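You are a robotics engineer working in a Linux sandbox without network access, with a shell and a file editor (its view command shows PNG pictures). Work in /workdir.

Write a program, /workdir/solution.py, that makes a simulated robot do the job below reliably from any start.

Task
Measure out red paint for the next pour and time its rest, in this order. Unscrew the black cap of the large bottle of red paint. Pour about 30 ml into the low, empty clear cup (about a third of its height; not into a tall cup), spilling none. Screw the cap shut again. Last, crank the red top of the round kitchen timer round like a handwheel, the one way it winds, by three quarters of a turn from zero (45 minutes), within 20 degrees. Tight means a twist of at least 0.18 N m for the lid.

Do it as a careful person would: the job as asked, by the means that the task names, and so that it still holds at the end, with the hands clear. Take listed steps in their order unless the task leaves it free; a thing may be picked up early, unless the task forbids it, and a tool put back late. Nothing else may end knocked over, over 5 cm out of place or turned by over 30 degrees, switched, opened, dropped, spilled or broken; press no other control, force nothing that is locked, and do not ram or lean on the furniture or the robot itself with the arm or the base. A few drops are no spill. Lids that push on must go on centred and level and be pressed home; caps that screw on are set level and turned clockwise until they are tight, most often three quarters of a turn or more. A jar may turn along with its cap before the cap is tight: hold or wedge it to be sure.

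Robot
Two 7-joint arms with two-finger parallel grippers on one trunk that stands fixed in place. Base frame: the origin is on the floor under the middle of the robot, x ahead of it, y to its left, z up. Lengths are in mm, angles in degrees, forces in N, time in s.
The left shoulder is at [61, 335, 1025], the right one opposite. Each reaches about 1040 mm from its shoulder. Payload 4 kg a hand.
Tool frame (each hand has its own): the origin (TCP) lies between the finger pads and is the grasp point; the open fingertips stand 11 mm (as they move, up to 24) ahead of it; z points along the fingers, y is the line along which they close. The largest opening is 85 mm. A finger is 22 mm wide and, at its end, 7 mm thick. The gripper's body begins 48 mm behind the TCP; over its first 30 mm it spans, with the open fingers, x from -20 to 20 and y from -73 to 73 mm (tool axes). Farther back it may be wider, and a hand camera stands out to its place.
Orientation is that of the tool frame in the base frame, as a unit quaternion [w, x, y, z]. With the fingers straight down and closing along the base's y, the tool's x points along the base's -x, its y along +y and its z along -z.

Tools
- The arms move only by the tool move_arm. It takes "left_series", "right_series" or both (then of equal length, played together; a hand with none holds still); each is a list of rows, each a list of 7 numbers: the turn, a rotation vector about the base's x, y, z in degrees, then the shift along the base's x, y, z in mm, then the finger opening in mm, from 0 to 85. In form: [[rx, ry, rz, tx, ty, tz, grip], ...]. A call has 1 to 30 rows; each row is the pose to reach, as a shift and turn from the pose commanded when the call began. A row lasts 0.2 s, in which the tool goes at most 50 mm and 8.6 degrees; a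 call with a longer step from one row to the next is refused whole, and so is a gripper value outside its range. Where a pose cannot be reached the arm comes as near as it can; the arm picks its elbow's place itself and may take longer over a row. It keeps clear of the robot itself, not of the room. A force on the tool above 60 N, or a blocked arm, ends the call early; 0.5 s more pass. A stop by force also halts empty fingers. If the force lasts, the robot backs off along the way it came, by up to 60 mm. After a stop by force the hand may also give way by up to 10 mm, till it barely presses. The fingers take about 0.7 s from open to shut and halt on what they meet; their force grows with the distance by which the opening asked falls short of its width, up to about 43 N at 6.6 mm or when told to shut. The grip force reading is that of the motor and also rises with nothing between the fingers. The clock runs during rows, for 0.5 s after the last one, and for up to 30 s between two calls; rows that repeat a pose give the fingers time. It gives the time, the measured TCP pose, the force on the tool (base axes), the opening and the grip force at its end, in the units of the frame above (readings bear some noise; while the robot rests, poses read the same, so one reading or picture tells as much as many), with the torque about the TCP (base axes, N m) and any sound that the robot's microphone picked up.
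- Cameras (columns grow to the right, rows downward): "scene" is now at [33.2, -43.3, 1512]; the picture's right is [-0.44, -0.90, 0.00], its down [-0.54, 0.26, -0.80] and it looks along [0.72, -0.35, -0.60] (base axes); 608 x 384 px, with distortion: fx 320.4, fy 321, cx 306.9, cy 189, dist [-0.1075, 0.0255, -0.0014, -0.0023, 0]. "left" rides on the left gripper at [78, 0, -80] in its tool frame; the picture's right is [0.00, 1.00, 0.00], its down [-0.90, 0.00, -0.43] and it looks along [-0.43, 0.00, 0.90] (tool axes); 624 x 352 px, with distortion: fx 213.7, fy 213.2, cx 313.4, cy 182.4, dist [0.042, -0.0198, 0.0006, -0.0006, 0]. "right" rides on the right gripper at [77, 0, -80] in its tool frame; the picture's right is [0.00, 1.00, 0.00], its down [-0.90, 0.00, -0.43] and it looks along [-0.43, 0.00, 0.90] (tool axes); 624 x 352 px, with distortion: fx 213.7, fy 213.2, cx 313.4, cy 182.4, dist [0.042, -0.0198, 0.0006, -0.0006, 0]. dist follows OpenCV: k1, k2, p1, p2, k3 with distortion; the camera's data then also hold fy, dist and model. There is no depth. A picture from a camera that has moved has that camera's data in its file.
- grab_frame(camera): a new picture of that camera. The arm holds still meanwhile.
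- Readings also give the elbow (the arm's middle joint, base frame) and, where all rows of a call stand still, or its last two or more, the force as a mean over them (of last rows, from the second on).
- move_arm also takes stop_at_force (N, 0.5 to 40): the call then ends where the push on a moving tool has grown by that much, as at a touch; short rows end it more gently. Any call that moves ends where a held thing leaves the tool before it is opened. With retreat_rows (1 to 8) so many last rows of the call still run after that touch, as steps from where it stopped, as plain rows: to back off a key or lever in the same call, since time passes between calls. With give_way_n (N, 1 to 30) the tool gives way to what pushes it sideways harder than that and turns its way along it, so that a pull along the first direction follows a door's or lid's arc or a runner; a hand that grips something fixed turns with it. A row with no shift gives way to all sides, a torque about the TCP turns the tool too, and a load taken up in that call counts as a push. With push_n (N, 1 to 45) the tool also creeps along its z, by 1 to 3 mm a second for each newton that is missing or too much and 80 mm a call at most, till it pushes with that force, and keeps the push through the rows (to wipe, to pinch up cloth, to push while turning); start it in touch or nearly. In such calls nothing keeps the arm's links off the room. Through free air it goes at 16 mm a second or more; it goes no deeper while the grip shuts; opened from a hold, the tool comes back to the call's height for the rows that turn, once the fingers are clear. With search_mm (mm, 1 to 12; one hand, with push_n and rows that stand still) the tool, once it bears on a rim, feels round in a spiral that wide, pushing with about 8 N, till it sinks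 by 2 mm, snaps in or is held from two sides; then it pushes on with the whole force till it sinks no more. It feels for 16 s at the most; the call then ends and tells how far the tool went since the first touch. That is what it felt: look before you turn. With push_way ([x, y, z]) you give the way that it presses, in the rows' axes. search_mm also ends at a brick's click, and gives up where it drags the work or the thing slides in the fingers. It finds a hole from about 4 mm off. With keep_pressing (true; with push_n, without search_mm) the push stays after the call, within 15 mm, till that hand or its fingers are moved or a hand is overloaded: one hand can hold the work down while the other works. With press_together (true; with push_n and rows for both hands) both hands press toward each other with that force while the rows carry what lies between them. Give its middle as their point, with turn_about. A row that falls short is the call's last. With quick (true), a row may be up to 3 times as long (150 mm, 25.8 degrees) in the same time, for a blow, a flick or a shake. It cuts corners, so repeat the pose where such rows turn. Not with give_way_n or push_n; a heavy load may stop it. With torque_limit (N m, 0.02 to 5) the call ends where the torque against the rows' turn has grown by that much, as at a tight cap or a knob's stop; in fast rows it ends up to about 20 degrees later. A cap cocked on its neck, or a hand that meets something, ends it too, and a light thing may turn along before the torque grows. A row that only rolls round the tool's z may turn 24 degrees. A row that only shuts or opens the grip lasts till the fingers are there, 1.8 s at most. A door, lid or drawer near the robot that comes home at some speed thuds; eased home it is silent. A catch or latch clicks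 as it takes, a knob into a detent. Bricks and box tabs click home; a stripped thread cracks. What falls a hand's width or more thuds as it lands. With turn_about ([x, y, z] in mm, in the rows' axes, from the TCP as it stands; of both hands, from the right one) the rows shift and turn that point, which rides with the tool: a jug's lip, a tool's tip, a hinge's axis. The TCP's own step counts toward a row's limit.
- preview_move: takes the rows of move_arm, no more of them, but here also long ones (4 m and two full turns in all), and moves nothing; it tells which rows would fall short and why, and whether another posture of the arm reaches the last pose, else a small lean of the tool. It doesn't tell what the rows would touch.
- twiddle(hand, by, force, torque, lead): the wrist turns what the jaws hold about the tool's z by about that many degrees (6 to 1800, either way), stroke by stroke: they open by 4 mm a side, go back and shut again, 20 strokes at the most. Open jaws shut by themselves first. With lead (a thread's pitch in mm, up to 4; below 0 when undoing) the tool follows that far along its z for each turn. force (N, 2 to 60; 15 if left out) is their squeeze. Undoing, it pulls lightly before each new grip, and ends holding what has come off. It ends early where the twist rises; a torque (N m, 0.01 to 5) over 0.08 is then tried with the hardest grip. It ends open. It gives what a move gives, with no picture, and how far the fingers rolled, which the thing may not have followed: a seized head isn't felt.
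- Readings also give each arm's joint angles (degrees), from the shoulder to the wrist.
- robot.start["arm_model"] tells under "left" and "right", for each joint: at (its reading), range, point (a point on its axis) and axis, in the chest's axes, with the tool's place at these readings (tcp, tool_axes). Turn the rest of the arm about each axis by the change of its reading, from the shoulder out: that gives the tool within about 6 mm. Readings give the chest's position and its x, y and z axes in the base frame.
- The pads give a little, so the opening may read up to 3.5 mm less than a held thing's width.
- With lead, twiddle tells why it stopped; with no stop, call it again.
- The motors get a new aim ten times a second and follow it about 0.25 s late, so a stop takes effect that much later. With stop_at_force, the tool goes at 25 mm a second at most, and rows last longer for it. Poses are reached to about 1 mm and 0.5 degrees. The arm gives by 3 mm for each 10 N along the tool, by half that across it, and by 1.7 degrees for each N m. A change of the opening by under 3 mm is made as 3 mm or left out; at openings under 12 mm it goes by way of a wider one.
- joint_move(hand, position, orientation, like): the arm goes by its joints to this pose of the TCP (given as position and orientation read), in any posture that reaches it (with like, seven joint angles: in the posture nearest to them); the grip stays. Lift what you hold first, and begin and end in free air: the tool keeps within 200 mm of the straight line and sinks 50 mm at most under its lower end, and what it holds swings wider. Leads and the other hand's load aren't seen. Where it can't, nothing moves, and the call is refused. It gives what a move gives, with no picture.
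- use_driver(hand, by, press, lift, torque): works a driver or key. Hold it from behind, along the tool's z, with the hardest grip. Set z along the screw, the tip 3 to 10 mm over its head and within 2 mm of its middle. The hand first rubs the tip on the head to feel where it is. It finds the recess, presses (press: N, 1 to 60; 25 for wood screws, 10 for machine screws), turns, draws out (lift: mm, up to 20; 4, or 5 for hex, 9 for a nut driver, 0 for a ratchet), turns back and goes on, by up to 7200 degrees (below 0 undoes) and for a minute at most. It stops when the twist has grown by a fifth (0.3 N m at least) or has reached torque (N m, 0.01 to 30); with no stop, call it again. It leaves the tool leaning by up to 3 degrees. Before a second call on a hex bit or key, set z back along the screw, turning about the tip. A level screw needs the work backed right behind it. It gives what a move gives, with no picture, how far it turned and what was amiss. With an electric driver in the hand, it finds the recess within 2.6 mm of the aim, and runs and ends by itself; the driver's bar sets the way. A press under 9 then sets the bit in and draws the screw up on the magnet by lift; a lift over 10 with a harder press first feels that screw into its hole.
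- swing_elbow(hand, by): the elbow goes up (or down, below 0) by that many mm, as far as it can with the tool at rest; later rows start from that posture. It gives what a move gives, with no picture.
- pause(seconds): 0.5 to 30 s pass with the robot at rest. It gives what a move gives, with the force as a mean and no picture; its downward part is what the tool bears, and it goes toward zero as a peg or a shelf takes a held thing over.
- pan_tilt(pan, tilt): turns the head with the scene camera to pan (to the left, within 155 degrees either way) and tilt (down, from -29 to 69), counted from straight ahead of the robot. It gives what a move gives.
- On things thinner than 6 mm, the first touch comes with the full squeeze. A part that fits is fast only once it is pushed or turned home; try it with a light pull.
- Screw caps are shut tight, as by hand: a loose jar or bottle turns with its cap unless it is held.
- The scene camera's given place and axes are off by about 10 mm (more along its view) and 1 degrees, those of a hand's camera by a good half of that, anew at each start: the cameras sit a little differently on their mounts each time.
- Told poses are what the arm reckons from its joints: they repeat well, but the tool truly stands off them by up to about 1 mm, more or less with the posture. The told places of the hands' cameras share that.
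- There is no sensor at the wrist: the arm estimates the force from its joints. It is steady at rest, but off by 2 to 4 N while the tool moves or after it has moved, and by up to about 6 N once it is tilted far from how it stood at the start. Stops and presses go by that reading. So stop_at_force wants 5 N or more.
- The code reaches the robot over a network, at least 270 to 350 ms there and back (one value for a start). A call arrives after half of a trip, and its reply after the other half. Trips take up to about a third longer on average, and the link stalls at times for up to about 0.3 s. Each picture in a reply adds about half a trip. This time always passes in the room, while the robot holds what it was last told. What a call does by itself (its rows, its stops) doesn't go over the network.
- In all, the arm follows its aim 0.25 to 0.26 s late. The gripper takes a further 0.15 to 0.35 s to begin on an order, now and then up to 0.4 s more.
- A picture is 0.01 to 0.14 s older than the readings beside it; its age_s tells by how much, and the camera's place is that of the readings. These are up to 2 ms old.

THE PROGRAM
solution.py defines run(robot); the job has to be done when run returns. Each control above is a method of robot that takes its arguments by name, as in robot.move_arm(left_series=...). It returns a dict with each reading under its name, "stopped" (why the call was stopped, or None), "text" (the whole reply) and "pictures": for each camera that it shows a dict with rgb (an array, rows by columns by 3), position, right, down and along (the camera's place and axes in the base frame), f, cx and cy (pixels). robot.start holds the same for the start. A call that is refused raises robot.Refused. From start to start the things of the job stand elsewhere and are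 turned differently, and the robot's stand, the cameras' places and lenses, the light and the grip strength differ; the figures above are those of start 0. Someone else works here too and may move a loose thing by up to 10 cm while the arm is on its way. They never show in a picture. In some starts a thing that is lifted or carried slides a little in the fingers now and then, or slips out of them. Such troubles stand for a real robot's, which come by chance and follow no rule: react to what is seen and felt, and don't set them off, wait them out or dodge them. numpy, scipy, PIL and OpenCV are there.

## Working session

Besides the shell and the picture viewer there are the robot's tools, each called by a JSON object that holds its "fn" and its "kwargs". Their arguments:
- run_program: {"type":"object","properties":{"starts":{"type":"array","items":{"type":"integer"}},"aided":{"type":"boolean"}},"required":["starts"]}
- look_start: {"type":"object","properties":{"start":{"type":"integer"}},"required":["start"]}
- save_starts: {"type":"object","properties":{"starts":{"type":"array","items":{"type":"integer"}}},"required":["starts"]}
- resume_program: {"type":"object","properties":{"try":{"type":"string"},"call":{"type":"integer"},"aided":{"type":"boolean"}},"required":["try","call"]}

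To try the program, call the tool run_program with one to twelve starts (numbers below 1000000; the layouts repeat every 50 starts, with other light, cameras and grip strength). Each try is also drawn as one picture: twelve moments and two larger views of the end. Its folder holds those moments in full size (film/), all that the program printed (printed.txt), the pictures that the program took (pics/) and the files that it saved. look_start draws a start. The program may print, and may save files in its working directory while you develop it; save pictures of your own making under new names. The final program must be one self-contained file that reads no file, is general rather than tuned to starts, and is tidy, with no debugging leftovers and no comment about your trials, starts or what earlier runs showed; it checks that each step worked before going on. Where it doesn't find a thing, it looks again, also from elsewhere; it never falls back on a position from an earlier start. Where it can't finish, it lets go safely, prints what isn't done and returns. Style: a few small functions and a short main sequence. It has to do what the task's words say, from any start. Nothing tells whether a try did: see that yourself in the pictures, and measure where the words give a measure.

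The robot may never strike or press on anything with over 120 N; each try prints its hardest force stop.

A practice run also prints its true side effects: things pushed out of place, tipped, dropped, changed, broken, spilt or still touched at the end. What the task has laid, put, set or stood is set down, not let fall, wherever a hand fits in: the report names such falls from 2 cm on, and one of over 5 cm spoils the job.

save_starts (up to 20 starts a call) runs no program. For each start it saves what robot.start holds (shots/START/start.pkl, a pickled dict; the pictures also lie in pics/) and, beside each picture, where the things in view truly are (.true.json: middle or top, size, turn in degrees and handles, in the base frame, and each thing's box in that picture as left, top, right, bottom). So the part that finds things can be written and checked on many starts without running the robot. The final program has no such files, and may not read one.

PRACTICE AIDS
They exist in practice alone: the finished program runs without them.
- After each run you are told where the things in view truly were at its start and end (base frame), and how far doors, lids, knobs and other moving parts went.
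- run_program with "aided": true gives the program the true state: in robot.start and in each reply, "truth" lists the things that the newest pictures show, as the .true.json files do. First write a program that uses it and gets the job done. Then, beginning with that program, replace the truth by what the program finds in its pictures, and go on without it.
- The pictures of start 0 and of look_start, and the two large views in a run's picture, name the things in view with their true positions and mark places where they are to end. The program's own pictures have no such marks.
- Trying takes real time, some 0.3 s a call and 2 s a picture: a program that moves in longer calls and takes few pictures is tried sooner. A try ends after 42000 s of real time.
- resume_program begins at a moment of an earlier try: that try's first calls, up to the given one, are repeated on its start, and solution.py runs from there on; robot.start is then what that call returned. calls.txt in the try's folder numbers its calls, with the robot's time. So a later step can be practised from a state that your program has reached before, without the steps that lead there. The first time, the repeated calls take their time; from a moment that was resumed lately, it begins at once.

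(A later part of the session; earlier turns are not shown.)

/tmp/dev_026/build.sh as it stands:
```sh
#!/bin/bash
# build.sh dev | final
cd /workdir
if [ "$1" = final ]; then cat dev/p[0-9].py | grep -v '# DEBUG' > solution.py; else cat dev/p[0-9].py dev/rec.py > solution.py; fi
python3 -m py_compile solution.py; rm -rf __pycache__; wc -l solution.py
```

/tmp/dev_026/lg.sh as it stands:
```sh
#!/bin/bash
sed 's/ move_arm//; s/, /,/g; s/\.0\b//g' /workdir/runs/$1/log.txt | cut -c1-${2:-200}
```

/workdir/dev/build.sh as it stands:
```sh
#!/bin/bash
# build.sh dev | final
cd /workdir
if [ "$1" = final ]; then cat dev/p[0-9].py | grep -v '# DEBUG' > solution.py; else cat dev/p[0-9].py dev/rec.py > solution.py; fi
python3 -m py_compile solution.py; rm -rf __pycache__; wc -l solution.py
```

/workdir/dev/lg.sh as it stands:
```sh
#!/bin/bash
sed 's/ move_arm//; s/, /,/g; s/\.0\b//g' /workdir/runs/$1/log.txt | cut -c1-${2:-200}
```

{"fn": "run_program", "kwargs": {"starts": [125,130,118,133], "aided": true}}

```text
start 125: the program ran to its end; ended at 649 s after 293 calls; force stops 0; side effects: none; picture: runs/054_start125/film.png
truly, at the start (base frame, mm): large paint bottle middle [877.0, 180.0, 854.0], turned -139.0 degrees; clean paint cup middle [882.0, -265.0, 802.0], turned -44.0 degrees; dial middle [694.0, -227.0, 828.0], turned to 0.0 degrees (shut 0.0, open 355.0); kitchen timer middle [694.0, -227.0, 797.0], turned -103.0 degrees
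truly, at the end (base frame, mm): large paint bottle middle [877.0, 181.0, 854.0], turned -84.0 degrees; clean paint cup middle [882.0, -265.0, 802.0], turned -44.0 degrees; dial middle [694.0, -230.0, 828.0], turned to 267.0 degrees (shut 0.0, open 355.0); kitchen timer middle [694.0, -230.0, 797.0], turned -102.0 degrees; lid middle [877.0, 181.0, 921.0], turned -35.0 degrees
truly, parts that move: dial turns from 0 (shut) to 355 (open) degrees: 0 at the start, 0 to 269.5 on the way, 267 at the end
Trying to pour the paint: the bottle has slid in the fingers.
The cup holds about 29 ml.

start 130: the program ran to its end; ended at 587 s after 258 calls; force stops 0; side effects: none; picture: runs/054_start130/film.png
truly, at the start (base frame, mm): large paint bottle middle [730.0, 195.0, 854.0], turned -172.0 degrees; clean paint cup middle [805.0, -162.0, 802.0], turned 130.0 degrees; dial middle [702.0, -89.0, 828.0], turned to 0.0 degrees (shut 0.0, open 355.0); lid middle [730.0, 195.0, 921.0], turned -172.0 degrees; kitchen timer middle [702.0, -89.0, 797.0], turned -46.0 degrees
truly, at the end (base frame, mm): large paint bottle middle [732.0, 196.0, 854.0], turned -168.0 degrees; clean paint cup middle [805.0, -162.0, 802.0], turned 130.0 degrees; dial middle [703.0, -90.0, 828.0], turned to 277.4 degrees (shut 0.0, open 355.0); lid middle [732.0, 196.0, 921.0], turned -130.0 degrees; kitchen timer middle [703.0, -90.0, 797.0], turned -45.0 degrees
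truly, parts that move: dial turns from 0 (shut) to 355 (open) degrees: 0 at the start, 0 to 279.6 on the way, 277.4 at the end
Trying to unscrew the cap: the right hand lost what it held.
The cup holds about 32 ml.

start 118: the program ran to its end; ended at 547 s after 241 calls; force stops 0; side effects: none; picture: runs/054_start118/film.png
truly, at the start (base frame, mm): large paint bottle middle [675.0, 292.0, 854.0], turned -156.0 degrees; clean paint cup middle [870.0, -200.0, 802.0], turned 5.0 degrees; dial middle [689.0, 26.0, 828.0], turned to 0.0 degrees (shut 0.0, open 355.0); lid middle [675.0, 292.0, 921.0], turned -156.0 degrees; kitchen timer middle [689.0, 26.0, 797.0], turned -98.0 degrees
truly, at the end (base frame, mm): large paint bottle middle [678.0, 293.0, 854.0], turned -150.0 degrees; clean paint cup middle [870.0, -200.0, 802.0], turned 5.0 degrees; dial middle [689.0, 25.0, 828.0], turned to 270.3 degrees (shut 0.0, open 355.0); lid middle [678.0, 293.0, 921.0], turned -108.0 degrees; lid middle [936.0, 419.0, 850.0], turned -70.0 degrees
truly, parts that move: dial turns from 0 (shut) to 355 (open) degrees: 0 at the start, 0 to 271.9 on the way, 270.3 at the end; kitchen scale tare button slides from 0 (shut) to 2 (open) mm: -0 at the start, -0 to -0 on the way, -0 at the end
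The cup holds about 31 ml.
Trying to screw the cap shut: the bottle has slid in the fingers.

start 133: the program ran to its end; ended at 484 s after 232 calls; force stops 0; side effects: none; picture: runs/054_start133/film.png
truly, at the start (base frame, mm): large paint bottle middle [830.0, 286.0, 854.0], turned 40.0 degrees; clean paint cup middle [836.0, -125.0, 802.0], turned 153.0 degrees; dial middle [632.0, -212.0, 828.0], turned to 0.0 degrees (shut 0.0, open 355.0); kitchen timer middle [632.0, -212.0, 797.0], turned -175.0 degrees; lid middle [830.0, 286.0, 921.0], turned 40.0 degrees
truly, at the end (base frame, mm): large paint bottle middle [832.0, 286.0, 854.0], turned 40.0 degrees; clean paint cup middle [836.0, -125.0, 802.0], turned 153.0 degrees; dial middle [633.0, -214.0, 828.0], turned to 274.6 degrees (shut 0.0, open 355.0); kitchen timer middle [633.0, -214.0, 797.0], turned -175.0 degrees; lid middle [832.0, 286.0, 921.0], turned 82.0 degrees
truly, parts that move: dial turns from 0 (shut) to 355 (open) degrees: 0 at the start, 0 to 276.8 on the way, 274.6 at the end
The cup holds about 32 ml.
```

```bash
cd /workdir; for s in 125 118 130; do dev/lg.sh 054_start$s 190 | grep -B6 -A4 -m1 "^TROUBLE" | sed -E 's/ T=\[[^]]*\]//'; echo; done; dev/lg.sh 054_start125 300 | grep -E "close_on_bottle>take" | sed -E 's/ F=.*//'
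```

```text
#77 t=198.1 open_bottle>lay_cap>withdraw>park>travel left p=[520.1,420.2,1020.2] F=[1.7,-0.4,-1.5] gap=84.8 J=[-88,14,-76,130,-14,0,32] 
in_hand neck 1 0.91 mid [714.4 239.3 856.3] cap [714.3 239.1 923.3] lean [-0.1 -0.2] slid [ 1.9  0.4 -0.5]
#79 t=201.6 pour>carry right p=[714.1,239.7,900.1] F=[-2.1,-3.4,-9.3] gap=50.4 J=[35,66,-11,80,1,-48,9] 
#79   truth large p [713,239,870] y-104 t0 
#80   truth large p [714,239,870] y-104 t0 
in_hand neck 11 0.71 mid [712.  237.4 874.8] cap [713.8 238.6 941.7] lean [1.6 1. ] slid [-27.5   0.3   0.3]
TROUBLE pour the paint the bottle has slid in the fingers
#81 t=204.7 let_go>stand_bottle>set_down right p=[714.9,240.2,884.1] F=[-2.6,-4,-0.7] gap=50.4 J=[35,68,-10,79,2,-50,9] 
#81   truth large p [714,240,854] y-104 t0 
#82 t=207 let_go>stand_bottle>set_down>open right p=[715,240.2,884] F=[-1,-3.2,-5] gap=70.8 J=[35,68,-11,79,2,-49,9] 
#83 t=208.5 let_go>withdraw>open right p=[714.9,240.2,884.1] F=[-1,-3.2,-5] gap=85.2 J=[35,68,-11,79,2,-49,9] 

#108 t=225.3 close_bottle>present>carry right p=[714,138.3,930.5] F=[0,-2.9,-4.3] gap=48.4 J=[26,59,-11,95,7,-56,6] 
#108   truth large p [708,132,912] y-156 t6 
#109 t=227.9 close_bottle>present>carry right p=[674.3,292.8,931.1] F=[-1.2,-2.2,-5.9] gap=48.4 J=[38,64,-12,79,0,-46,11] 
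#109   truth large p [669,287,912] y-150 t6 
#110   truth large p [669,286,912] y-150 t6 
in_hand neck 6 0.69 mid [667.9 285.3 913.1] cap [664.1 281.6 979.9] lean [-3.2 -3.2] slid [-21.    0.7  -7.3]
TROUBLE screw the cap shut the bottle has slid in the fingers
#111 t=232.6 let_go>stand_bottle>set_down right p=[675,292.8,874.3] F=[-1.6,-2.6,-1.9] gap=48.4 J=[39,70,-12,77,2,-50,10] 
#111   truth large p [670,286,855] y-150 t6 
#112 t=234.1 let_go>stand_bottle>set_down>open right p=[675,292.6,873.2] F=[-2.1,-2,-2.5] gap=70 J=[39,71,-12,77,2,-50,10] 
#112   truth large p [677,294,854] y-150 t1 

#43 t=130.8 open_bottle>unscrew><genexpr>>twiddle twiddle right p=[705.8,-258.9,945] F=[0,0.5,0.1] gap=36 J=[1,54,-18,40,14,87,154] fingers rolled: -340 / strokes: 3 / s
#43   truth large p [706,-259,854] y-179 t0 ; lid [706,-259,930] y160 t0 
#44 t=132.4 open_bottle>unscrew right p=[705.3,-258.3,975.8] F=[0.3,1.8,0.1] gap=36 J=[1,54,-18,35,14,92,155] 
#44   truth lid [706,-259,961] y160 t0 
#45 t=135.8 open_bottle>lay_cap right p=[795.4,-419,827] F=[-0.9,1.3,0.7] gap=0 J=[-11,61,-11,49,11,56,127] stopped in row 11 (right hand): the held thing left the tool;
#45   truth large p [707,-259,854] y-179 t0 ; lid [819,-376,790] y120 t0 
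TROUBLE unscrew the cap the right hand lost what it held
#46 t=137.3 let_go>withdraw>open right p=[795.5,-419.1,827] F=[-0.7,1.3,0.9] gap=24.8 J=[-11,61,-11,49,11,56,127] 
#47 t=138.8 let_go>withdraw right p=[794.6,-419.1,857.3] F=[-1.7,1,-0.1] gap=24.8 J=[-11,59,-11,48,11,59,127] 
#48 t=144.8 let_go>withdraw>park>travel right p=[759.8,-414.6,1019.8] F=[-0.1,1.5,0.2] gap=85.1 J=[-4,48,8,40,-7,78,8] 
#49 t=149.7 let_go>withdraw>park>travel joint_move right p=[535.9,-426,1020.3] F=[0.3,2.8,-0.4] gap=85.1 J=[-80,14,-68,127,-18,1,36] 

#25 t=65 open_bottle>present>fetch_bottle>present>fetch_bottle>hold_bottle>close_on_bottle>take left p=[878,180.8,852.1]
#36 t=85.2 open_bottle>present>fetch_bottle>present>close_on_bottle>take left p=[679.5,-138.4,852.4]
#51 t=115.5 open_bottle>present>fetch_bottle>hold_bottle>close_on_bottle>take right p=[680.3,-139,852.2]
#62 t=136.1 open_bottle>present>close_on_bottle>take right p=[714.3,239.8,852.3]
#104 t=258.1 pour>fetch_bottle>hold_bottle>close_on_bottle>take right p=[714.9,241.1,852.3]
#180 t=362.2 close_bottle>present>close_on_bottle>take right p=[715.3,240,852.4]
#214 t=465.1 put_back>hold_bottle>close_on_bottle>take left p=[714.5,238.1,852.4]
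```

```bash
cd /workdir; dev/build.sh dev
```

```text
1131 solution.py
```

{"fn": "run_program", "kwargs": {"starts": [115,116,117,119,120,121,122,123,124,126,127,128], "aided": true}}

```text
start 115: the program ran to its end; ended at 493 s after 233 calls; force stops 0; side effects: none; picture: runs/055_start115/film.png
truly, at the start (base frame, mm): large paint bottle middle [633.0, 154.0, 854.0], turned -47.0 degrees; clean paint cup middle [770.0, -163.0, 802.0], turned 24.0 degrees; dial middle [713.0, -407.0, 828.0], turned to 0.0 degrees (shut 0.0, open 355.0); lid middle [633.0, 154.0, 921.0], turned -47.0 degrees
truly, at the end (base frame, mm): large paint bottle middle [635.0, 156.0, 854.0], turned -35.0 degrees; clean paint cup middle [770.0, -163.0, 802.0], turned 24.0 degrees; dial middle [712.0, -408.0, 828.0], turned to 273.3 degrees (shut 0.0, open 355.0); kitchen timer middle [712.0, -408.0, 797.0], turned -4.0 degrees; lid middle [635.0, 156.0, 921.0], turned 9.0 degrees
truly, parts that move: dial turns from 0 (shut) to 355 (open) degrees: 0 at the start, 0 to 275.2 on the way, 273.3 at the end
The cup holds about 29 ml.

start 116: the program ran to its end; ended at 530 s after 236 calls; force stops 0; side effects: none; picture: runs/055_start116/film.png
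truly, at the start (base frame, mm): large paint bottle middle [697.0, 323.0, 854.0], turned -49.0 degrees; clean paint cup middle [746.0, 145.0, 802.0], turned -4.0 degrees; dial middle [884.0, -232.0, 828.0], turned to 0.0 degrees (shut 0.0, open 355.0); lid middle [697.0, 323.0, 921.0], turned -49.0 degrees
truly, at the end (base frame, mm): large paint bottle middle [702.0, 320.0, 854.0], turned -46.0 degrees; clean paint cup middle [746.0, 145.0, 802.0], turned -4.0 degrees; dial middle [887.0, -233.0, 828.0], turned to 275.0 degrees (shut 0.0, open 355.0); lid middle [702.0, 320.0, 921.0], turned 0.0 degrees
truly, parts that move: dial turns from 0 (shut) to 355 (open) degrees: 0 at the start, 0 to 276.9 on the way, 275 at the end
The cup holds about 30 ml.

start 117: the program ran to its end; ended at 494 s after 247 calls; force stops 0; side effects: none; picture: runs/055_start117/film.png
truly, at the start (base frame, mm): large paint bottle middle [774.0, 307.0, 854.0], turned 84.0 degrees; clean paint cup middle [751.0, -12.0, 802.0], turned 74.0 degrees; dial middle [892.0, -174.0, 828.0], turned to 0.0 degrees (shut 0.0, open 355.0); lid middle [774.0, 307.0, 921.0], turned 84.0 degrees
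truly, at the end (base frame, mm): large paint bottle middle [772.0, 306.0, 854.0], turned 83.0 degrees; clean paint cup middle [751.0, -12.0, 802.0], turned 74.0 degrees; dial middle [894.0, -174.0, 828.0], turned to 269.6 degrees (shut 0.0, open 355.0); lid middle [772.0, 306.0, 921.0], turned 118.0 degrees
truly, parts that move: dial turns from 0 (shut) to 355 (open) degrees: 0 at the start, 0 to 271.3 on the way, 269.6 at the end; kitchen scale tare button slides from 0 (shut) to 2 (open) mm: -0 at the start, -0 to -0 on the way, -0 at the end
The cup holds about 29 ml.

start 119: the program ran to its end; ended at 609 s after 285 calls; force stops 0; side effects: none; picture: runs/055_start119/film.png
truly, at the start (base frame, mm): large paint bottle middle [721.0, 109.0, 854.0], turned 31.0 degrees; clean paint cup middle [685.0, -334.0, 802.0], turned -15.0 degrees; dial middle [882.0, -308.0, 828.0], turned to 0.0 degrees (shut 0.0, open 355.0); lid middle [721.0, 109.0, 921.0], turned 31.0 degrees
truly, at the end (base frame, mm): large paint bottle middle [721.0, 110.0, 854.0], turned 76.0 degrees; clean paint cup middle [685.0, -334.0, 802.0], turned -15.0 degrees; dial middle [885.0, -309.0, 828.0], turned to 268.6 degrees (shut 0.0, open 355.0); lid middle [721.0, 110.0, 921.0], turned 131.0 degrees; kitchen timer middle [885.0, -309.0, 797.0], turned -43.0 degrees
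truly, parts that move: dial turns from 0 (shut) to 355 (open) degrees: 0 at the start, 0 to 270.5 on the way, 268.6 at the end
The cup holds about 32 ml.
Trying to screw the cap shut: the cap does not go over the neck.

start 120: the program ran to its end; ended at 472 s after 225 calls; force stops 0; side effects: none; picture: runs/055_start120/film.png
truly, at the start (base frame, mm): large paint bottle middle [857.0, 133.0, 854.0], turned 146.0 degrees; clean paint cup middle [817.0, 23.0, 802.0], turned -143.0 degrees; dial middle [680.0, -417.0, 828.0], turned to 0.0 degrees (shut 0.0, open 355.0)
truly, at the end (base frame, mm): large paint bottle middle [857.0, 133.0, 854.0], turned 150.0 degrees; clean paint cup middle [817.0, 23.0, 802.0], turned -143.0 degrees; dial middle [680.0, -417.0, 828.0], turned to 276.3 degrees (shut 0.0, open 355.0); kitchen timer middle [680.0, -417.0, 797.0], turned 132.0 degrees
truly, parts that move: dial turns from 0 (shut) to 355 (open) degrees: 0 at the start, 0 to 278.1 on the way, 276.3 at the end
The cup holds about 30 ml.

start 121: the program ran to its end; ended at 497 s after 223 calls; force stops 0; side effects: none; picture: runs/055_start121/film.png
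truly, at the start (base frame, mm): large paint bottle middle [806.0, -79.0, 854.0], turned -144.0 degrees; clean paint cup middle [904.0, 114.0, 802.0], turned 96.0 degrees; dial middle [879.0, -320.0, 828.0], turned to 0.0 degrees (shut 0.0, open 355.0); lid middle [806.0, -79.0, 921.0], turned -144.0 degrees
truly, at the end (base frame, mm): large paint bottle middle [805.0, -78.0, 854.0], turned -146.0 degrees; clean paint cup middle [904.0, 114.0, 802.0], turned 96.0 degrees; dial middle [882.0, -321.0, 828.0], turned to 270.4 degrees (shut 0.0, open 355.0); kitchen timer middle [882.0, -321.0, 797.0], turned -114.0 degrees
truly, parts that move: dial turns from 0 (shut) to 355 (open) degrees: 0 at the start, 0 to 272.3 on the way, 270.4 at the end
The cup holds about 30 ml.

start 122: the program ran to its end; ended at 482 s after 222 calls; force stops 0; side effects: none; picture: runs/055_start122/film.png
truly, at the start (base frame, mm): large paint bottle middle [713.0, 481.0, 854.0], turned -50.0 degrees; clean paint cup middle [653.0, 77.0, 802.0], turned 56.0 degrees; dial middle [884.0, -164.0, 828.0], turned to 0.0 degrees (shut 0.0, open 355.0); lid middle [713.0, 481.0, 921.0], turned -50.0 degrees
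truly, at the end (base frame, mm): large paint bottle middle [713.0, 481.0, 854.0], turned -52.0 degrees; clean paint cup middle [653.0, 77.0, 802.0], turned 56.0 degrees; dial middle [884.0, -164.0, 828.0], turned to 270.9 degrees (shut 0.0, open 355.0); lid middle [713.0, 481.0, 921.0], turned -8.0 degrees; lid middle [911.0, 462.0, 850.0], turned -70.0 degrees; lid middle [913.0, 527.0, 850.0], turned -110.0 degrees; small paint bottle middle [911.0, 462.0, 820.0], turned -70.0 degrees
truly, parts that move: dial turns from 0 (shut) to 355 (open) degrees: 0 at the start, 0 to 272.7 on the way, 270.9 at the end; kitchen scale tare button slides from 0 (shut) to 2 (open) mm: -0 at the start, -0 to -0 on the way, -0 at the end
The cup holds about 32 ml.

start 123: the program ran to its end; ended at 499 s after 224 calls; force stops 0; side effects: none; picture: runs/055_start123/film.png
truly, at the start (base frame, mm): large paint bottle middle [711.0, -19.0, 854.0], turned 101.0 degrees; clean paint cup middle [916.0, -9.0, 802.0], turned -16.0 degrees; dial middle [778.0, -370.0, 828.0], turned to 0.0 degrees (shut 0.0, open 355.0); lid middle [711.0, -19.0, 921.0], turned 101.0 degrees
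truly, at the end (base frame, mm): large paint bottle middle [712.0, -19.0, 854.0], turned 106.0 degrees; clean paint cup middle [916.0, -9.0, 802.0], turned -16.0 degrees; dial middle [778.0, -370.0, 828.0], turned to 272.0 degrees (shut 0.0, open 355.0); kitchen timer middle [778.0, -370.0, 797.0], turned -163.0 degrees
truly, parts that move: dial turns from 0 (shut) to 355 (open) degrees: 0 at the start, 0 to 273.8 on the way, 272 at the end
The cup holds about 27 ml.

start 124: the program ran to its end; ended at 495 s after 232 calls; force stops 0; side effects: none; picture: runs/055_start124/film.png
truly, at the start (base frame, mm): large paint bottle middle [853.0, -10.0, 854.0], turned 102.0 degrees; clean paint cup middle [740.0, 150.0, 802.0], turned 98.0 degrees; dial middle [697.0, -354.0, 828.0], turned to 0.0 degrees (shut 0.0, open 355.0)
truly, at the end (base frame, mm): large paint bottle middle [853.0, -9.0, 854.0], turned 110.0 degrees; clean paint cup middle [740.0, 150.0, 802.0], turned 98.0 degrees; dial middle [697.0, -354.0, 828.0], turned to 272.2 degrees (shut 0.0, open 355.0); kitchen timer middle [697.0, -354.0, 797.0], turned 142.0 degrees
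truly, parts that move: dial turns from 0 (shut) to 355 (open) degrees: 0 at the start, 0 to 274 on the way, 272.2 at the end
The cup holds about 26 ml.

start 126: the program ran to its end; ended at 606 s after 278 calls; force stops 0; side effects: none; picture: runs/055_start126/film.png
truly, at the start (base frame, mm): large paint bottle middle [633.0, -23.0, 854.0], turned 80.0 degrees; clean paint cup middle [832.0, 92.0, 802.0], turned 17.0 degrees; dial middle [699.0, -269.0, 828.0], turned to 0.0 degrees (shut 0.0, open 355.0); lid middle [633.0, -23.0, 921.0], turned 80.0 degrees
truly, at the end (base frame, mm): large paint bottle middle [634.0, -24.0, 854.0], turned 52.0 degrees; clean paint cup middle [832.0, 92.0, 802.0], turned 17.0 degrees; dial middle [700.0, -269.0, 828.0], turned to 277.3 degrees (shut 0.0, open 355.0); kitchen timer middle [700.0, -269.0, 797.0], turned 0.0 degrees; lid middle [634.0, -24.0, 921.0], turned 177.0 degrees
truly, parts that move: dial turns from 0 (shut) to 355 (open) degrees: 0 at the start, 0 to 279 on the way, 277.3 at the end
Trying to unscrew the cap: the right hand lost what it held.
The cup holds about 29 ml.

start 127: the program ran to its end; ended at 467 s after 225 calls; force stops 0; side effects: none; picture: runs/055_start127/film.png
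truly, at the start (base frame, mm): large paint bottle middle [783.0, 90.0, 854.0], turned -69.0 degrees; clean paint cup middle [798.0, -22.0, 802.0], turned 62.0 degrees; dial middle [749.0, -437.0, 828.0], turned to 0.0 degrees (shut 0.0, open 355.0)
truly, at the end (base frame, mm): large paint bottle middle [784.0, 90.0, 854.0], turned -64.0 degrees; clean paint cup middle [798.0, -22.0, 802.0], turned 62.0 degrees; dial middle [749.0, -437.0, 828.0], turned to 272.5 degrees (shut 0.0, open 355.0); kitchen timer middle [749.0, -437.0, 797.0], turned 159.0 degrees; lid middle [784.0, 90.0, 921.0], turned -25.0 degrees
truly, parts that move: dial turns from 0 (shut) to 355 (open) degrees: 0 at the start, 0 to 274.2 on the way, 272.5 at the end
The cup holds about 29 ml.

start 128: the program ran to its end; ended at 547 s after 259 calls; force stops 0; side effects: none; picture: runs/055_start128/film.png
truly, at the start (base frame, mm): large paint bottle middle [756.0, 263.0, 854.0], turned 33.0 degrees; clean paint cup middle [673.0, -19.0, 802.0], turned -167.0 degrees; dial middle [720.0, -463.0, 828.0], turned to 0.0 degrees (shut 0.0, open 355.0)
truly, at the end (base frame, mm): large paint bottle middle [757.0, 262.0, 854.0], turned -11.0 degrees; clean paint cup middle [673.0, -19.0, 802.0], turned -167.0 degrees; dial middle [720.0, -464.0, 828.0], turned to 273.1 degrees (shut 0.0, open 355.0); lid middle [757.0, 262.0, 921.0], turned 62.0 degrees; kitchen timer middle [720.0, -464.0, 797.0], turned -75.0 degrees
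truly, parts that move: dial turns from 0 (shut) to 355 (open) degrees: 0 at the start, 0 to 274.7 on the way, 273.1 at the end; kitchen scale tare button slides from 0 (shut) to 2 (open) mm: -0 at the start, -0 to -0 on the way, -0 at the end
Trying to unscrew the cap: the bottle has slid in the fingers.
The cup holds about 31 ml.
```

```bash
cd /workdir && dev/build.sh final && wc solution.py && grep -n -i -E "log\(|DEBUG|truth|open\(|pickle|imwrite|\.save" solution.py | head; python -m pyflakes solution.py 2>&1 | head
```

```text
1083 solution.py
 1083  6388 50646 solution.py
243:    light = np.log(cv2.GaussianBlur(view.grey, (0, 0), 1.5) + 10)
276:    light = np.log(view.grey + 10)
309:        for channel in cv2.split(np.log(view.picture["rgb"].astype(np.float32) + 10))[::2]:
363:    def open(self, opening):
433:            self.open(min(float(self.read("finger_gap")) + 25, 85))
696:        top = "neck" if is_open(guess, view) else "cap"
708:def is_open(bottle, view):
799:    arm.open(70)
865:    if not is_open(bottle, view):
868:        if not is_open(*in_hand(holder)):
python3.13: No module named pyflakes
```

```bash
cd /workdir && sed -n 1,420p solution.py
```

```text
"""Measure out red paint, cap the bottle again and set the kitchen timer.

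One hand holds the bottle from the side and pours; the other turns the cap and watches the level in the cup.
Poses are 4 x 4 matrices in the base frame, lengths are in mm and angles in degrees.
"""
import cv2
import numpy as np
from scipy.ndimage import gaussian_filter1d, map_coordinates, median_filter
from scipy.optimize import least_squares
from scipy.spatial.transform import Rotation

PAINT_ML = 30.0
TIMER_TURN = 270.0
CAP_TORQUE = 0.35

UP = np.array([0.0, 0.0, 1.0])
TABLE = 780.0
CELL = 2.5
GRID = np.stack(np.mgrid[540:1060:CELL, -700:700:CELL, TABLE:TABLE + 1], -1)[:, :, 0]
FREE_DEPTH = 300
ALOFT = TABLE + 240
HANDOVER = (765, 0, ALOFT)
WRIST, SAG = 310, 0.7
SURE, SEEN = 0.92, 0.66
RELAY_COST = 3
# Where a hand's camera overlooks the table: x, y to its own side, heading inward, pitch. It parks at the second.
LOOKOUTS = [(520, 130, 20, 42), (520, 420, 0, 42)], [(660, 420, 30, 35), (660, 0, 35, 35)]
GRIP_HEIGHT, GRIP_PITCH, STANDOFF = 72, 7, 75
CARRY_HEIGHT, POUR_HEIGHT = 120, 98
CAP_CARRY, REST_PITCH = 196, 75
FIRST_ROLL, LAST_ROLL = 64, 115
BOTTLE_WIDTH, CAP_WIDTH = 49, 36
DIAL_HEIGHT, DIAL_GAP, DIAL_PUSH = 62, 32, 35
FINGER_CORNER, CAMERA = np.array([-11, 0, 21.3]), (78, 0, -80)

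# Round things as (radius, height over their foot).
FOOT = [(23.0, 0), (25.0, 4), (25.0, 30)]
SHOULDER = [(25.0, 92.3), (25.0, 112), (24.8, 114), (24.1, 116), (22.8, 118), (21.3, 120)]
NECK = [(14.95, 126), (14.95, 148)]
CAP = [(17.9, 130.4), (18.17, 131.5), (18.17, 149), (17.7, 150.6), (16.9, 151.2)]
CAP_SHUT, CAP_LOOSE = CAP[0][1], 134.0
DOME = [(30.5, 50.2), (29.9, 54.3), (27.6, 58.2)]
CUP_RIM = (35.9, 43.6)
CUP_INSIDE = [(24.3, 1.3), (34.2, 44)]
BULK = {"bottle": (26, 152), "cup": (37, 45), "timer": (32, 62), "cap": (19, 21)}
# How far a fit may shift and turn a thing that stands on the table, one on edge, and one between the pads.
STANDING, ON_EDGE, GRIPPED = [5, 5, 0.01, 0.01, 0.01, 0.01], [0.01, 8, 8, 15, 0.01, 0.01], [4, 1, 4, 1, 2, 0.01]

# Outline of an open finger as its camera sees it: x, y, z in the tool frame, outward direction in the picture.
FINGER = np.array([
    (10.01, -43.28, 9.03, -90), (4.45, -42.49, 11.13, -11), (-5.22, -42.52, 11.14, -11),
    (-10.96, -42.60, 2.67, 25), (-10.99, -42.60, -11.71, 25), (-10.99, -42.59, -17.75, 25),
    (-11.04, -42.60, -23.14, 25), (10.85, -49.08, 3.16, -135), (6.79, -55.97, -3.99, -142),
    (6.77, -55.99, -13.44, -142), (6.71, -56.03, -21.38, -142), (11.91, -54.11, -29.54, -123),
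    (11.74, -56.15, -32.83, -123), (6.96, -62.92, -31.51, -104), (7.00, -66.30, -32.79, -104),
    (12.06, -68.81, -34.30, -90), (11.94, -71.63, -35.78, -121), (11.91, -73.44, -38.09, -121),
    (11.90, -73.55, -42.26, -135), (11.99, -73.13, -44.92, -135), (12.15, -72.65, -47.44, -135),
    (12.06, -72.47, -49.62, -135), (10.54, -13.53, -48.36, -90), (10.08, -8.74, -48.11, -90),
])
# Balls (x, y, z, radius) that cover hand, wrist and camera; the last three cover a held bottle.
HAND = np.array([
    (0, 44, 3, 14), (0, -44, 3, 14), (0, 56, -30, 19), (0, -56, -30, 19), (0, 48, -62, 23), (0, -48, -62, 23),
    (0, 0, -70, 25), (0, 0, -115, 39), (0, 0, -170, 46), (0, 0, -240, 48), (0, 0, -310, 55), (85, 0, -95, 23),
    (60, 28, -155, 20), (60, -28, -155, 20), (-55, 0, 7, 30), (-15, 0, 2, 26), (25, 0, -3, 26),
])


class Trouble(Exception):
    """A step did not work."""


# ---------------------------------------------------------------- geometry

def place(shift=(0, 0, 0), turn=(0, 0, 0)):
    pose = np.eye(4)
    pose[:3, :3] = Rotation.from_rotvec(turn, degrees=True).as_matrix()
    pose[:3, 3] = shift
    return pose


def aim(point, heading, pitch):
    """Tool pose with the fingers along the heading, pitched down, and the camera on top."""
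    return place(point, heading * UP) @ place(turn=(0, 90 + pitch, 0)) @ place(turn=180 * UP)


def apply(pose, points):
    return np.asarray(points) @ pose[:3, :3].T + pose[:3, 3]


def raised(pose, height):
    return place(height * UP) @ pose


def at_height(pose, height):
    return raised(pose, TABLE + height - pose[2, 3])


def under(point):
    return np.array([point[0], point[1], TABLE])


def backed(pose, distance):
    return pose @ place(-distance * UP)


def change(start, end):
    """Shift and turn from one pose to another, in the base's axes."""
    return end[:3, 3] - start[:3, 3], Rotation.from_matrix(end[:3, :3] @ start[:3, :3].T).as_rotvec(degrees=True)


def between(start, end, step, turn_step):
    """Poses along the straight way to the end, at most a step apart."""
    shift, turn = change(start, end)
    count = int(max(np.linalg.norm(shift) / step, np.linalg.norm(turn) / turn_step)) + 1
    origin = start[:3, 3]
    return [place(origin + t * shift, t * turn) @ place(-origin) @ start for t in np.linspace(0, 1, count + 1)[1:]]


def bearing(vector):
    return np.degrees(np.arctan2(vector[1], vector[0]))


def apart(a, b):
    return np.hypot(a[..., 0] - b[..., 0], a[..., 1] - b[..., 1])


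def ring(radius, height, angles=range(0, 360, 5)):
    a = np.radians(angles)
    return np.c_[radius * np.cos(a), radius * np.sin(a), np.full(len(a), height)]


def solid(profile):
    return np.vstack([ring(*point) for point in profile])


# ---------------------------------------------------------------- pictures

class View:
    """A picture with the true pose of its camera."""

    def __init__(self, picture, mount_error):
        told = place(picture["position"])
        told[:3, :3] = np.column_stack([picture["right"], picture["down"], picture["along"]])
        self.picture, self.pose = picture, told @ mount_error
        self.eye = self.pose[:3, 3]
        r, g, b = cv2.split(cv2.GaussianBlur(picture["rgb"].astype(np.float32), (0, 0), 0.6))
        self.grey = (r + g + b) / 3
        self.darkness = -self.grey
        self.redness = r - 2 * g
        self.red = np.clip(((r - np.maximum(g, b)) / (r + 15) - 0.3) / 0.2, 0, 1)
        self.black = np.clip((0.62 - self.grey / np.percentile(self.grey, 70)) / 0.15, 0, 1 - self.red)
        self.vivid = np.clip((np.ptp([r, g, b], 0) / (np.max([r, g, b], 0) + 15) - 0.35) / 0.15, 0, 1)

    def project(self, points):
        p = self.picture
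        x, y, z = np.moveaxis(apply(np.linalg.inv(self.pose), points), -1, 0)
        z = np.maximum(z, np.hypot(x, y) / 1.9)
        x, y = x / z, y / z
        k1, k2, p1, p2, k3 = p["dist"]
        r = x * x + y * y
        gain = 1 + r * (k1 + r * (k2 + r * k3)) + 2 * (p1 * y + p2 * x)
        return np.stack([p["f"] * (x * gain + p2 * r) + p["cx"], p["fy"] * (y * gain + p1 * r) + p["cy"]], -1)

    def at(self, image, points):
        """The image's values where the points show; NaN outside the picture."""
        return sample(image, self.project(points), np.nan)


def sample(image, pixels, outside=0.0):
    return map_coordinates(image, [pixels[..., 1], pixels[..., 0]], order=1, cval=outside)


def find_edges(image, pixels, normals, reach, least, order=1):
    """The strongest fall (order 1) or bright line (order 2) along each normal, and whether there is one."""
    line = pixels[:, None] + np.arange(-reach - 2, reach + 2.01, 0.125)[:, None] * normals[:, None]
    along = (normals[:, ::-1] * [1, -1])[:, None]
    profile = np.mean([sample(image, line + k * along, np.nan) for k in (-1, 0, 1)], 0)
    strength = -gaussian_filter1d(profile, 5 * order, order=order, truncate=6)[:, 16:-16] * 8 ** order
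    best = strength.argmax(1)
    found = (strength.max(1) > least) & (best > 0) & (best < strength.shape[1] - 1)
    return line[np.arange(len(line)), best + 16], found


def fit_outlines(outlines, guess, spread, reaches):
    """Fit the values of a model to the picture's edges; gives them and the share of the outlines that agrees.

    For given values, outlines lists: their pixels as a function of the values, their normals, the image in which
    they show, and how they show there.
    """
    values = guess = np.array(guess, float)
    for reach in reaches:
        matches = [(pixels_at, normals, *find_edges(image, pixels_at(values), normals, reach, *kind))
                   for pixels_at, normals, image, kind in outlines(values)]

        def misses(v):
            return np.concatenate([((at(v) - edges) * normals).sum(1)[found] for at, normals, edges, found in matches])

        values = least_squares(lambda v: np.r_[misses(v) / (0.15 * reach), (v - guess) / spread], values,
                               loss="soft_l1", x_scale=spread, max_nfev=12).x
    return values, (abs(misses(values)) < 1).sum() / (sum(len(match[1]) for match in matches) + 1)


# Convex parts: their points, where (y, z) their outline shows, in which image, and how (least strength, order).
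PARTS = {
    "foot": (solid(FOOT), lambda y, z: z < 25, "redness", (6, 1)),
    "shoulder": (solid(SHOULDER), lambda y, z: z < 119, "redness", (6, 1)),
    "neck": (solid(NECK), lambda y, z: abs(z - 138) < 9, "redness", (6, 1)),
    "cap": (solid(CAP), lambda y, z: abs(z - 141) < 7.5, "darkness", (6, 1)),
    "loose cap": (solid(CAP) - CAP_SHUT * UP, lambda y, z: z > -1, "darkness", (6, 1)),
    "dome": (solid(DOME), lambda y, z: z > 0, "redness", (6, 1)),
    "rim": (ring(*CUP_RIM), lambda y, z: z > 0, "grey", (0.5, 2)),
}


def fit_parts(view, names, pose, spread, reaches=(8, 5, 3, 2)):
    """Refine the pose of a thing from the outlines of its parts."""
    def pixels(values, points):
        return view.project(apply(pose @ place(values[:3], values[3:]), points))

    def outline(values, cloud, shows, image, kind):
        flat = pixels(values, cloud)
        hull = cv2.convexHull(flat.astype(np.float32), returnPoints=False)[:, 0]
        loop = np.c_[cloud, flat][np.r_[hull, hull[0]]]
        length = np.r_[0, np.cumsum(apart(loop[1:, 3:], loop[:-1, 3:]))]
        even = np.stack([np.interp(np.arange(120) * length[-1] / 120, length, c) for c in loop.T], 1)
        tangent = np.roll(even[:, 3:], -1, 0) - np.roll(even[:, 3:], 1, 0)
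        normals = tangent[:, ::-1] * [1, -1] / (np.linalg.norm(tangent, axis=1)[:, None] + 1e-9)
        keep = shows(even[:, 1], even[:, 2])
        return lambda v: pixels(v, even[keep, :3]), normals[keep], getattr(view, image), kind

    values, share = fit_outlines(lambda v: [outline(v, *PARTS[name]) for name in names], np.zeros(6), spread, reaches)
    return pose @ place(values[:3], values[3:]), share


def mount_error(picture, tool):
    """How the camera truly sits against its told pose, from the outline of the open fingers."""
    view = View(picture, np.eye(4))
    points = apply(np.linalg.inv(view.pose) @ tool, np.r_[FINGER[:, :3], FINGER[:, :3] * [1, -1, 1]])
    normals = ring(1, 0, np.r_[FINGER[:, 3], 180 - FINGER[:, 3]])[:, :2]
    view.pose = np.eye(4)
    shifts = np.mgrid[-18:19:1.5, -18:19:1.5, -24:25:2].reshape(3, -1).T
    pixels = view.project(points - shifts[:, None])
    light = np.log(cv2.GaussianBlur(view.grey, (0, 0), 1.5) + 10)
    contrast = sample(light, pixels + 2.5 * normals, np.nan) - sample(light, pixels - 2.5 * normals, np.nan)
    shift = shifts[np.nansum(np.clip(contrast, -0.4, 0.4), 1).argmax()]

    def pixels_at(v):
        return view.project(apply(np.linalg.inv(place(v[:3], v[3:6])), points)) + v[6] * normals

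    values, share = fit_outlines(lambda _: [(pixels_at, normals, view.darkness, (5, 1))], [*shift, 0, 0, 0, 0],
                                 [5, 5, 5, 0.5, 0.5, 0.5, 0.2], (5, 3, 2))
    return place(values[:3], values[3:6]), share


def facing(view, image, spots, probes):
    """Mean of the image at probes (toward the camera, sideways, up) round each spot."""
    toward = (view.eye - spots) * [1, 1, 0] / (apart(view.eye, spots)[..., None] + 1e-6)
    side = np.cross(UP, toward)
    return np.mean([view.at(image, spots + a * toward + b * side + c * UP) for a, b, c in probes], 0)


def bottle_score(view, spots):
    foot = facing(view, view.red, spots, np.r_[ring(25, 7, (-45, 0, 45)), ring(25, 20, (-45, 0, 45))])
    shoulder = facing(view, view.red, spots, np.r_[ring(25, 98, (-45, 0, 45)), ring(23, 116, (-55, 0, 55))])
    beside = facing(view, view.red, spots, np.r_[ring(34, 0, (-90, -40, 0, 40, 90)), ring(33, 105, (-90, 90))])
    return np.minimum(foot, shoulder) - beside


def timer_score(view, spots):
    top = facing(view, view.red, spots, np.r_[ring(24, 56, range(0, 360, 45)), [(0, 0, 60)]])
    return top - 1.5 * facing(view, view.red, spots, ring(38, 54, range(0, 360, 30)))


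def cup_score(view, spots):
    """High where a thin bright ring stands at the height of the low cup's rim over a clear wall."""
    light = np.log(view.grey + 10)
    inner, rim, outer = (np.array([view.at(light, spots + p) for p in ring(r, CUP_RIM[1], range(0, 360, 15))])
                         for r in CUP_RIM[0] + np.array([-5, 0, 5]))
    line = np.clip((rim - (inner + outer) / 2) / 0.03, -1, 1) - np.clip(abs(inner - outer) / 0.3 - 0.5, 0, 1)
    far_wall = np.r_[ring(30, CUP_RIM[1], range(120, 241, 15)), ring(20, CUP_RIM[1], range(150, 211, 30))]
    return line.mean(0) - np.minimum(5 * facing(view, view.vivid, spots, far_wall), 0.5)


def cap_score(view, spots):
    wall = facing(view, view.black, spots, np.vstack([ring(18, z, range(-60, 61, 20)) for z in (7, 14)]))
    top = facing(view, view.black, spots, ring(12, 21, range(0, 360, 60)))
    beside = facing(view, view.black, spots, np.r_[ring(28, 0, range(-90, 91, 30)), ring(28, 21, range(90, 271, 30))])
    return 0.8 * wall + 0.2 * top - 1.5 * beside


SCORES = {"bottle": bottle_score, "timer": timer_score, "cup": cup_score, "cap": cap_score}


def search(name, views, spots):
    """The spot at which the views show the thing best, and how well."""
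    scores = np.clip(np.nan_to_num([SCORES[name](view, spots) for view in views]), 0, 1)
    evidence = np.linalg.norm(scores, 3, axis=0)
    return spots[evidence.argmax()], evidence.max()


def table_edge(views):
    """Slope and offset of the table's front edge, x = slope * y + offset."""
    y = np.arange(-450, 451, 15.0)
    slope, offset = (a.ravel() for a in np.mgrid[-0.25:0.25:0.005, 500:780:2.0])
    lines = np.stack(np.broadcast_arrays(slope[:, None] * y + offset[:, None], y, TABLE), -1)
    score = 0
    for view in views:
        near, far = view.project(lines - [4, 0, 0]), view.project(lines + [4, 0, 0])
        for channel in cv2.split(np.log(view.picture["rgb"].astype(np.float32) + 10))[::2]:
            score += np.nansum(np.minimum(abs(sample(channel, far, np.nan) - sample(channel, near, np.nan)), 0.2), 1)
    return slope[score.argmax()], offset[score.argmax()]


# ---------------------------------------------------------------- arms

class Arm:
    """One arm with its gripper and camera.

    pose is the pose last commanded, width that of the thing held (0 for none), load a held bottle's pose in the tool;
    balks are the places of the wrist at which the arm has been stopped.
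    """

    def __init__(self, robot, name):
        self.robot, self.name = robot, name
        self.side = 1 if name == "left" else -1
        self.shoulder = np.array([61.0, 335.0 * self.side, 1025.0])
        self.reading, self.opening, self.mount = robot.start, 85, np.eye(4)
        self.pose, self.width, self.load, self.balks = self.measured(), 0, None, []

    def read(self, key):
        return np.array(self.reading[f"{self.name}_{key}"])

    def measured(self):
        return place(self.read("position"), Rotation.from_quat(np.roll(self.read("orientation"), -1)).as_rotvec(degrees=True))

    def move(self, *way, step=35, turn_step=7, **options):
        """Go through the poses in straight lines; gives why it stopped early, or None."""
        poses = [p for a, b in zip((self.pose, *way), way) for p in between(a, b, step, turn_step)]
        for first in range(0, len(poses), 30):
            part = poses[first:first + 30]
            rows = [np.r_[(*change(self.pose, p)[::-1], self.opening)].tolist() for p in part]
            self.reading = self.robot.move_arm(**{self.name + "_series": rows}, **options)
            self.pose = part[-1]
            shift, turn = np.linalg.norm(change(self.pose, self.measured()), axis=1)
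            stopped = self.reading["stopped"] or ("it fell short" if shift > 8 or turn > 4 else None)
            if stopped or "push_n" in options:
                self.pose = self.measured()
            if self.read("finger_gap") < self.width - 5:
                self.width = 0
                raise Trouble(f"the {self.name} hand lost what it held")
            if stopped:
                return stopped
        return None

    def go(self, *way, **options):
        stopped = self.move(*way, **options)
        if stopped == "it fell short" and np.linalg.norm(change(self.pose, way[-1])[0]) < 30:
            stopped = self.move(way[-1], **options)
        if stopped:
            self.balks.append(self.wrist(self.pose))
            raise Trouble(f"the {self.name} arm stopped: {stopped}")

    def open(self, opening):
        self.opening, self.width = opening, 0
        self.move(self.pose)

    def take(self, width):
        self.opening = 0
        self.move(self.pose)
        if abs(self.read("finger_gap") - width) > 3.5:
            raise Trouble(f"the {self.name} hand missed its grip")
        self.width = width

    def twiddle(self, **options):
        self.reading = self.robot.twiddle(hand=self.name, **options)
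        self.pose, self.width = self.measured(), 0
        return self.reading["stopped"] or ""

    def look(self):
        return View(self.robot.grab_frame(camera=self.name)["pictures"][self.name], self.mount)

    def wrist(self, pose):
        return apply(pose, -WRIST * UP) - self.shoulder

    def strain(self, *poses):
        """0 where the arm is at ease in all the poses, 1 where it is stretched, folded, at the other arm or has balked."""
        wrists = np.array([self.wrist(pose) for pose in poses])
        spans = np.linalg.norm(wrists, axis=1)
        across = max(-self.side * pose[1, 3] for pose in poses)
        reach = max(apart(pose[:3, 3], self.shoulder) for pose in poses)
        balked = [1 - np.linalg.norm(wrists - balk, axis=1).min() / 250 for balk in self.balks]
        return max((spans.max() - 660) / 62, (reach - 955) / 35, (400 - spans.min()) / 115, (across - 225) / 95, 0, *balked)

    def within(self, pose, span=728):
        """The pose shifted level, if need be, till the wrist is no farther than the span from the shoulder."""
        wrist = self.wrist(pose)
        flat = np.sqrt(np.clip(wrist @ wrist, 330 ** 2, span ** 2) - wrist[2] ** 2)
        return place(wrist * [1, 1, 0] * (flat / np.hypot(*wrist[:2]) - 1)) @ pose

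    def aloft(self, pose):
        """The pose lifted over all that stands on the table, and drawn into easy reach."""
        return self.within(raised(pose, max(ALOFT - pose[2, 3], 0)), 690)

    def twist(self):
        """How far the wrist is rolled about the tool's z."""
        return self.side * self.read("joint angles")[6]

    def travel(self, pose):
        """Go up, swing over into an untwisted posture with the elbow high, and come down to the pose."""
        up, twist = self.aloft(self.pose), self.twist()
        self.move(up, *[up @ place(turn=-share * twist * UP) for share in (0.5, 1) if abs(twist) > 100])
        if self.pose[2, 3] < ALOFT - 60:
            self.go(up)
        over = self.aloft(pose)
        like = [-self.side * bearing(self.wrist(over)), 45, 0, 90, 0, -120 * over[2, 2] - 70, 0]
        try:
            self.reading = self.robot.joint_move(
                hand=self.name, position=over[:3, 3].tolist(), like=np.array(like).tolist(),
                orientation=np.roll(Rotation.from_matrix(over[:3, :3]).as_quat(), 1).tolist())
            self.pose = self.measured() if self.reading["stopped"] else over
```

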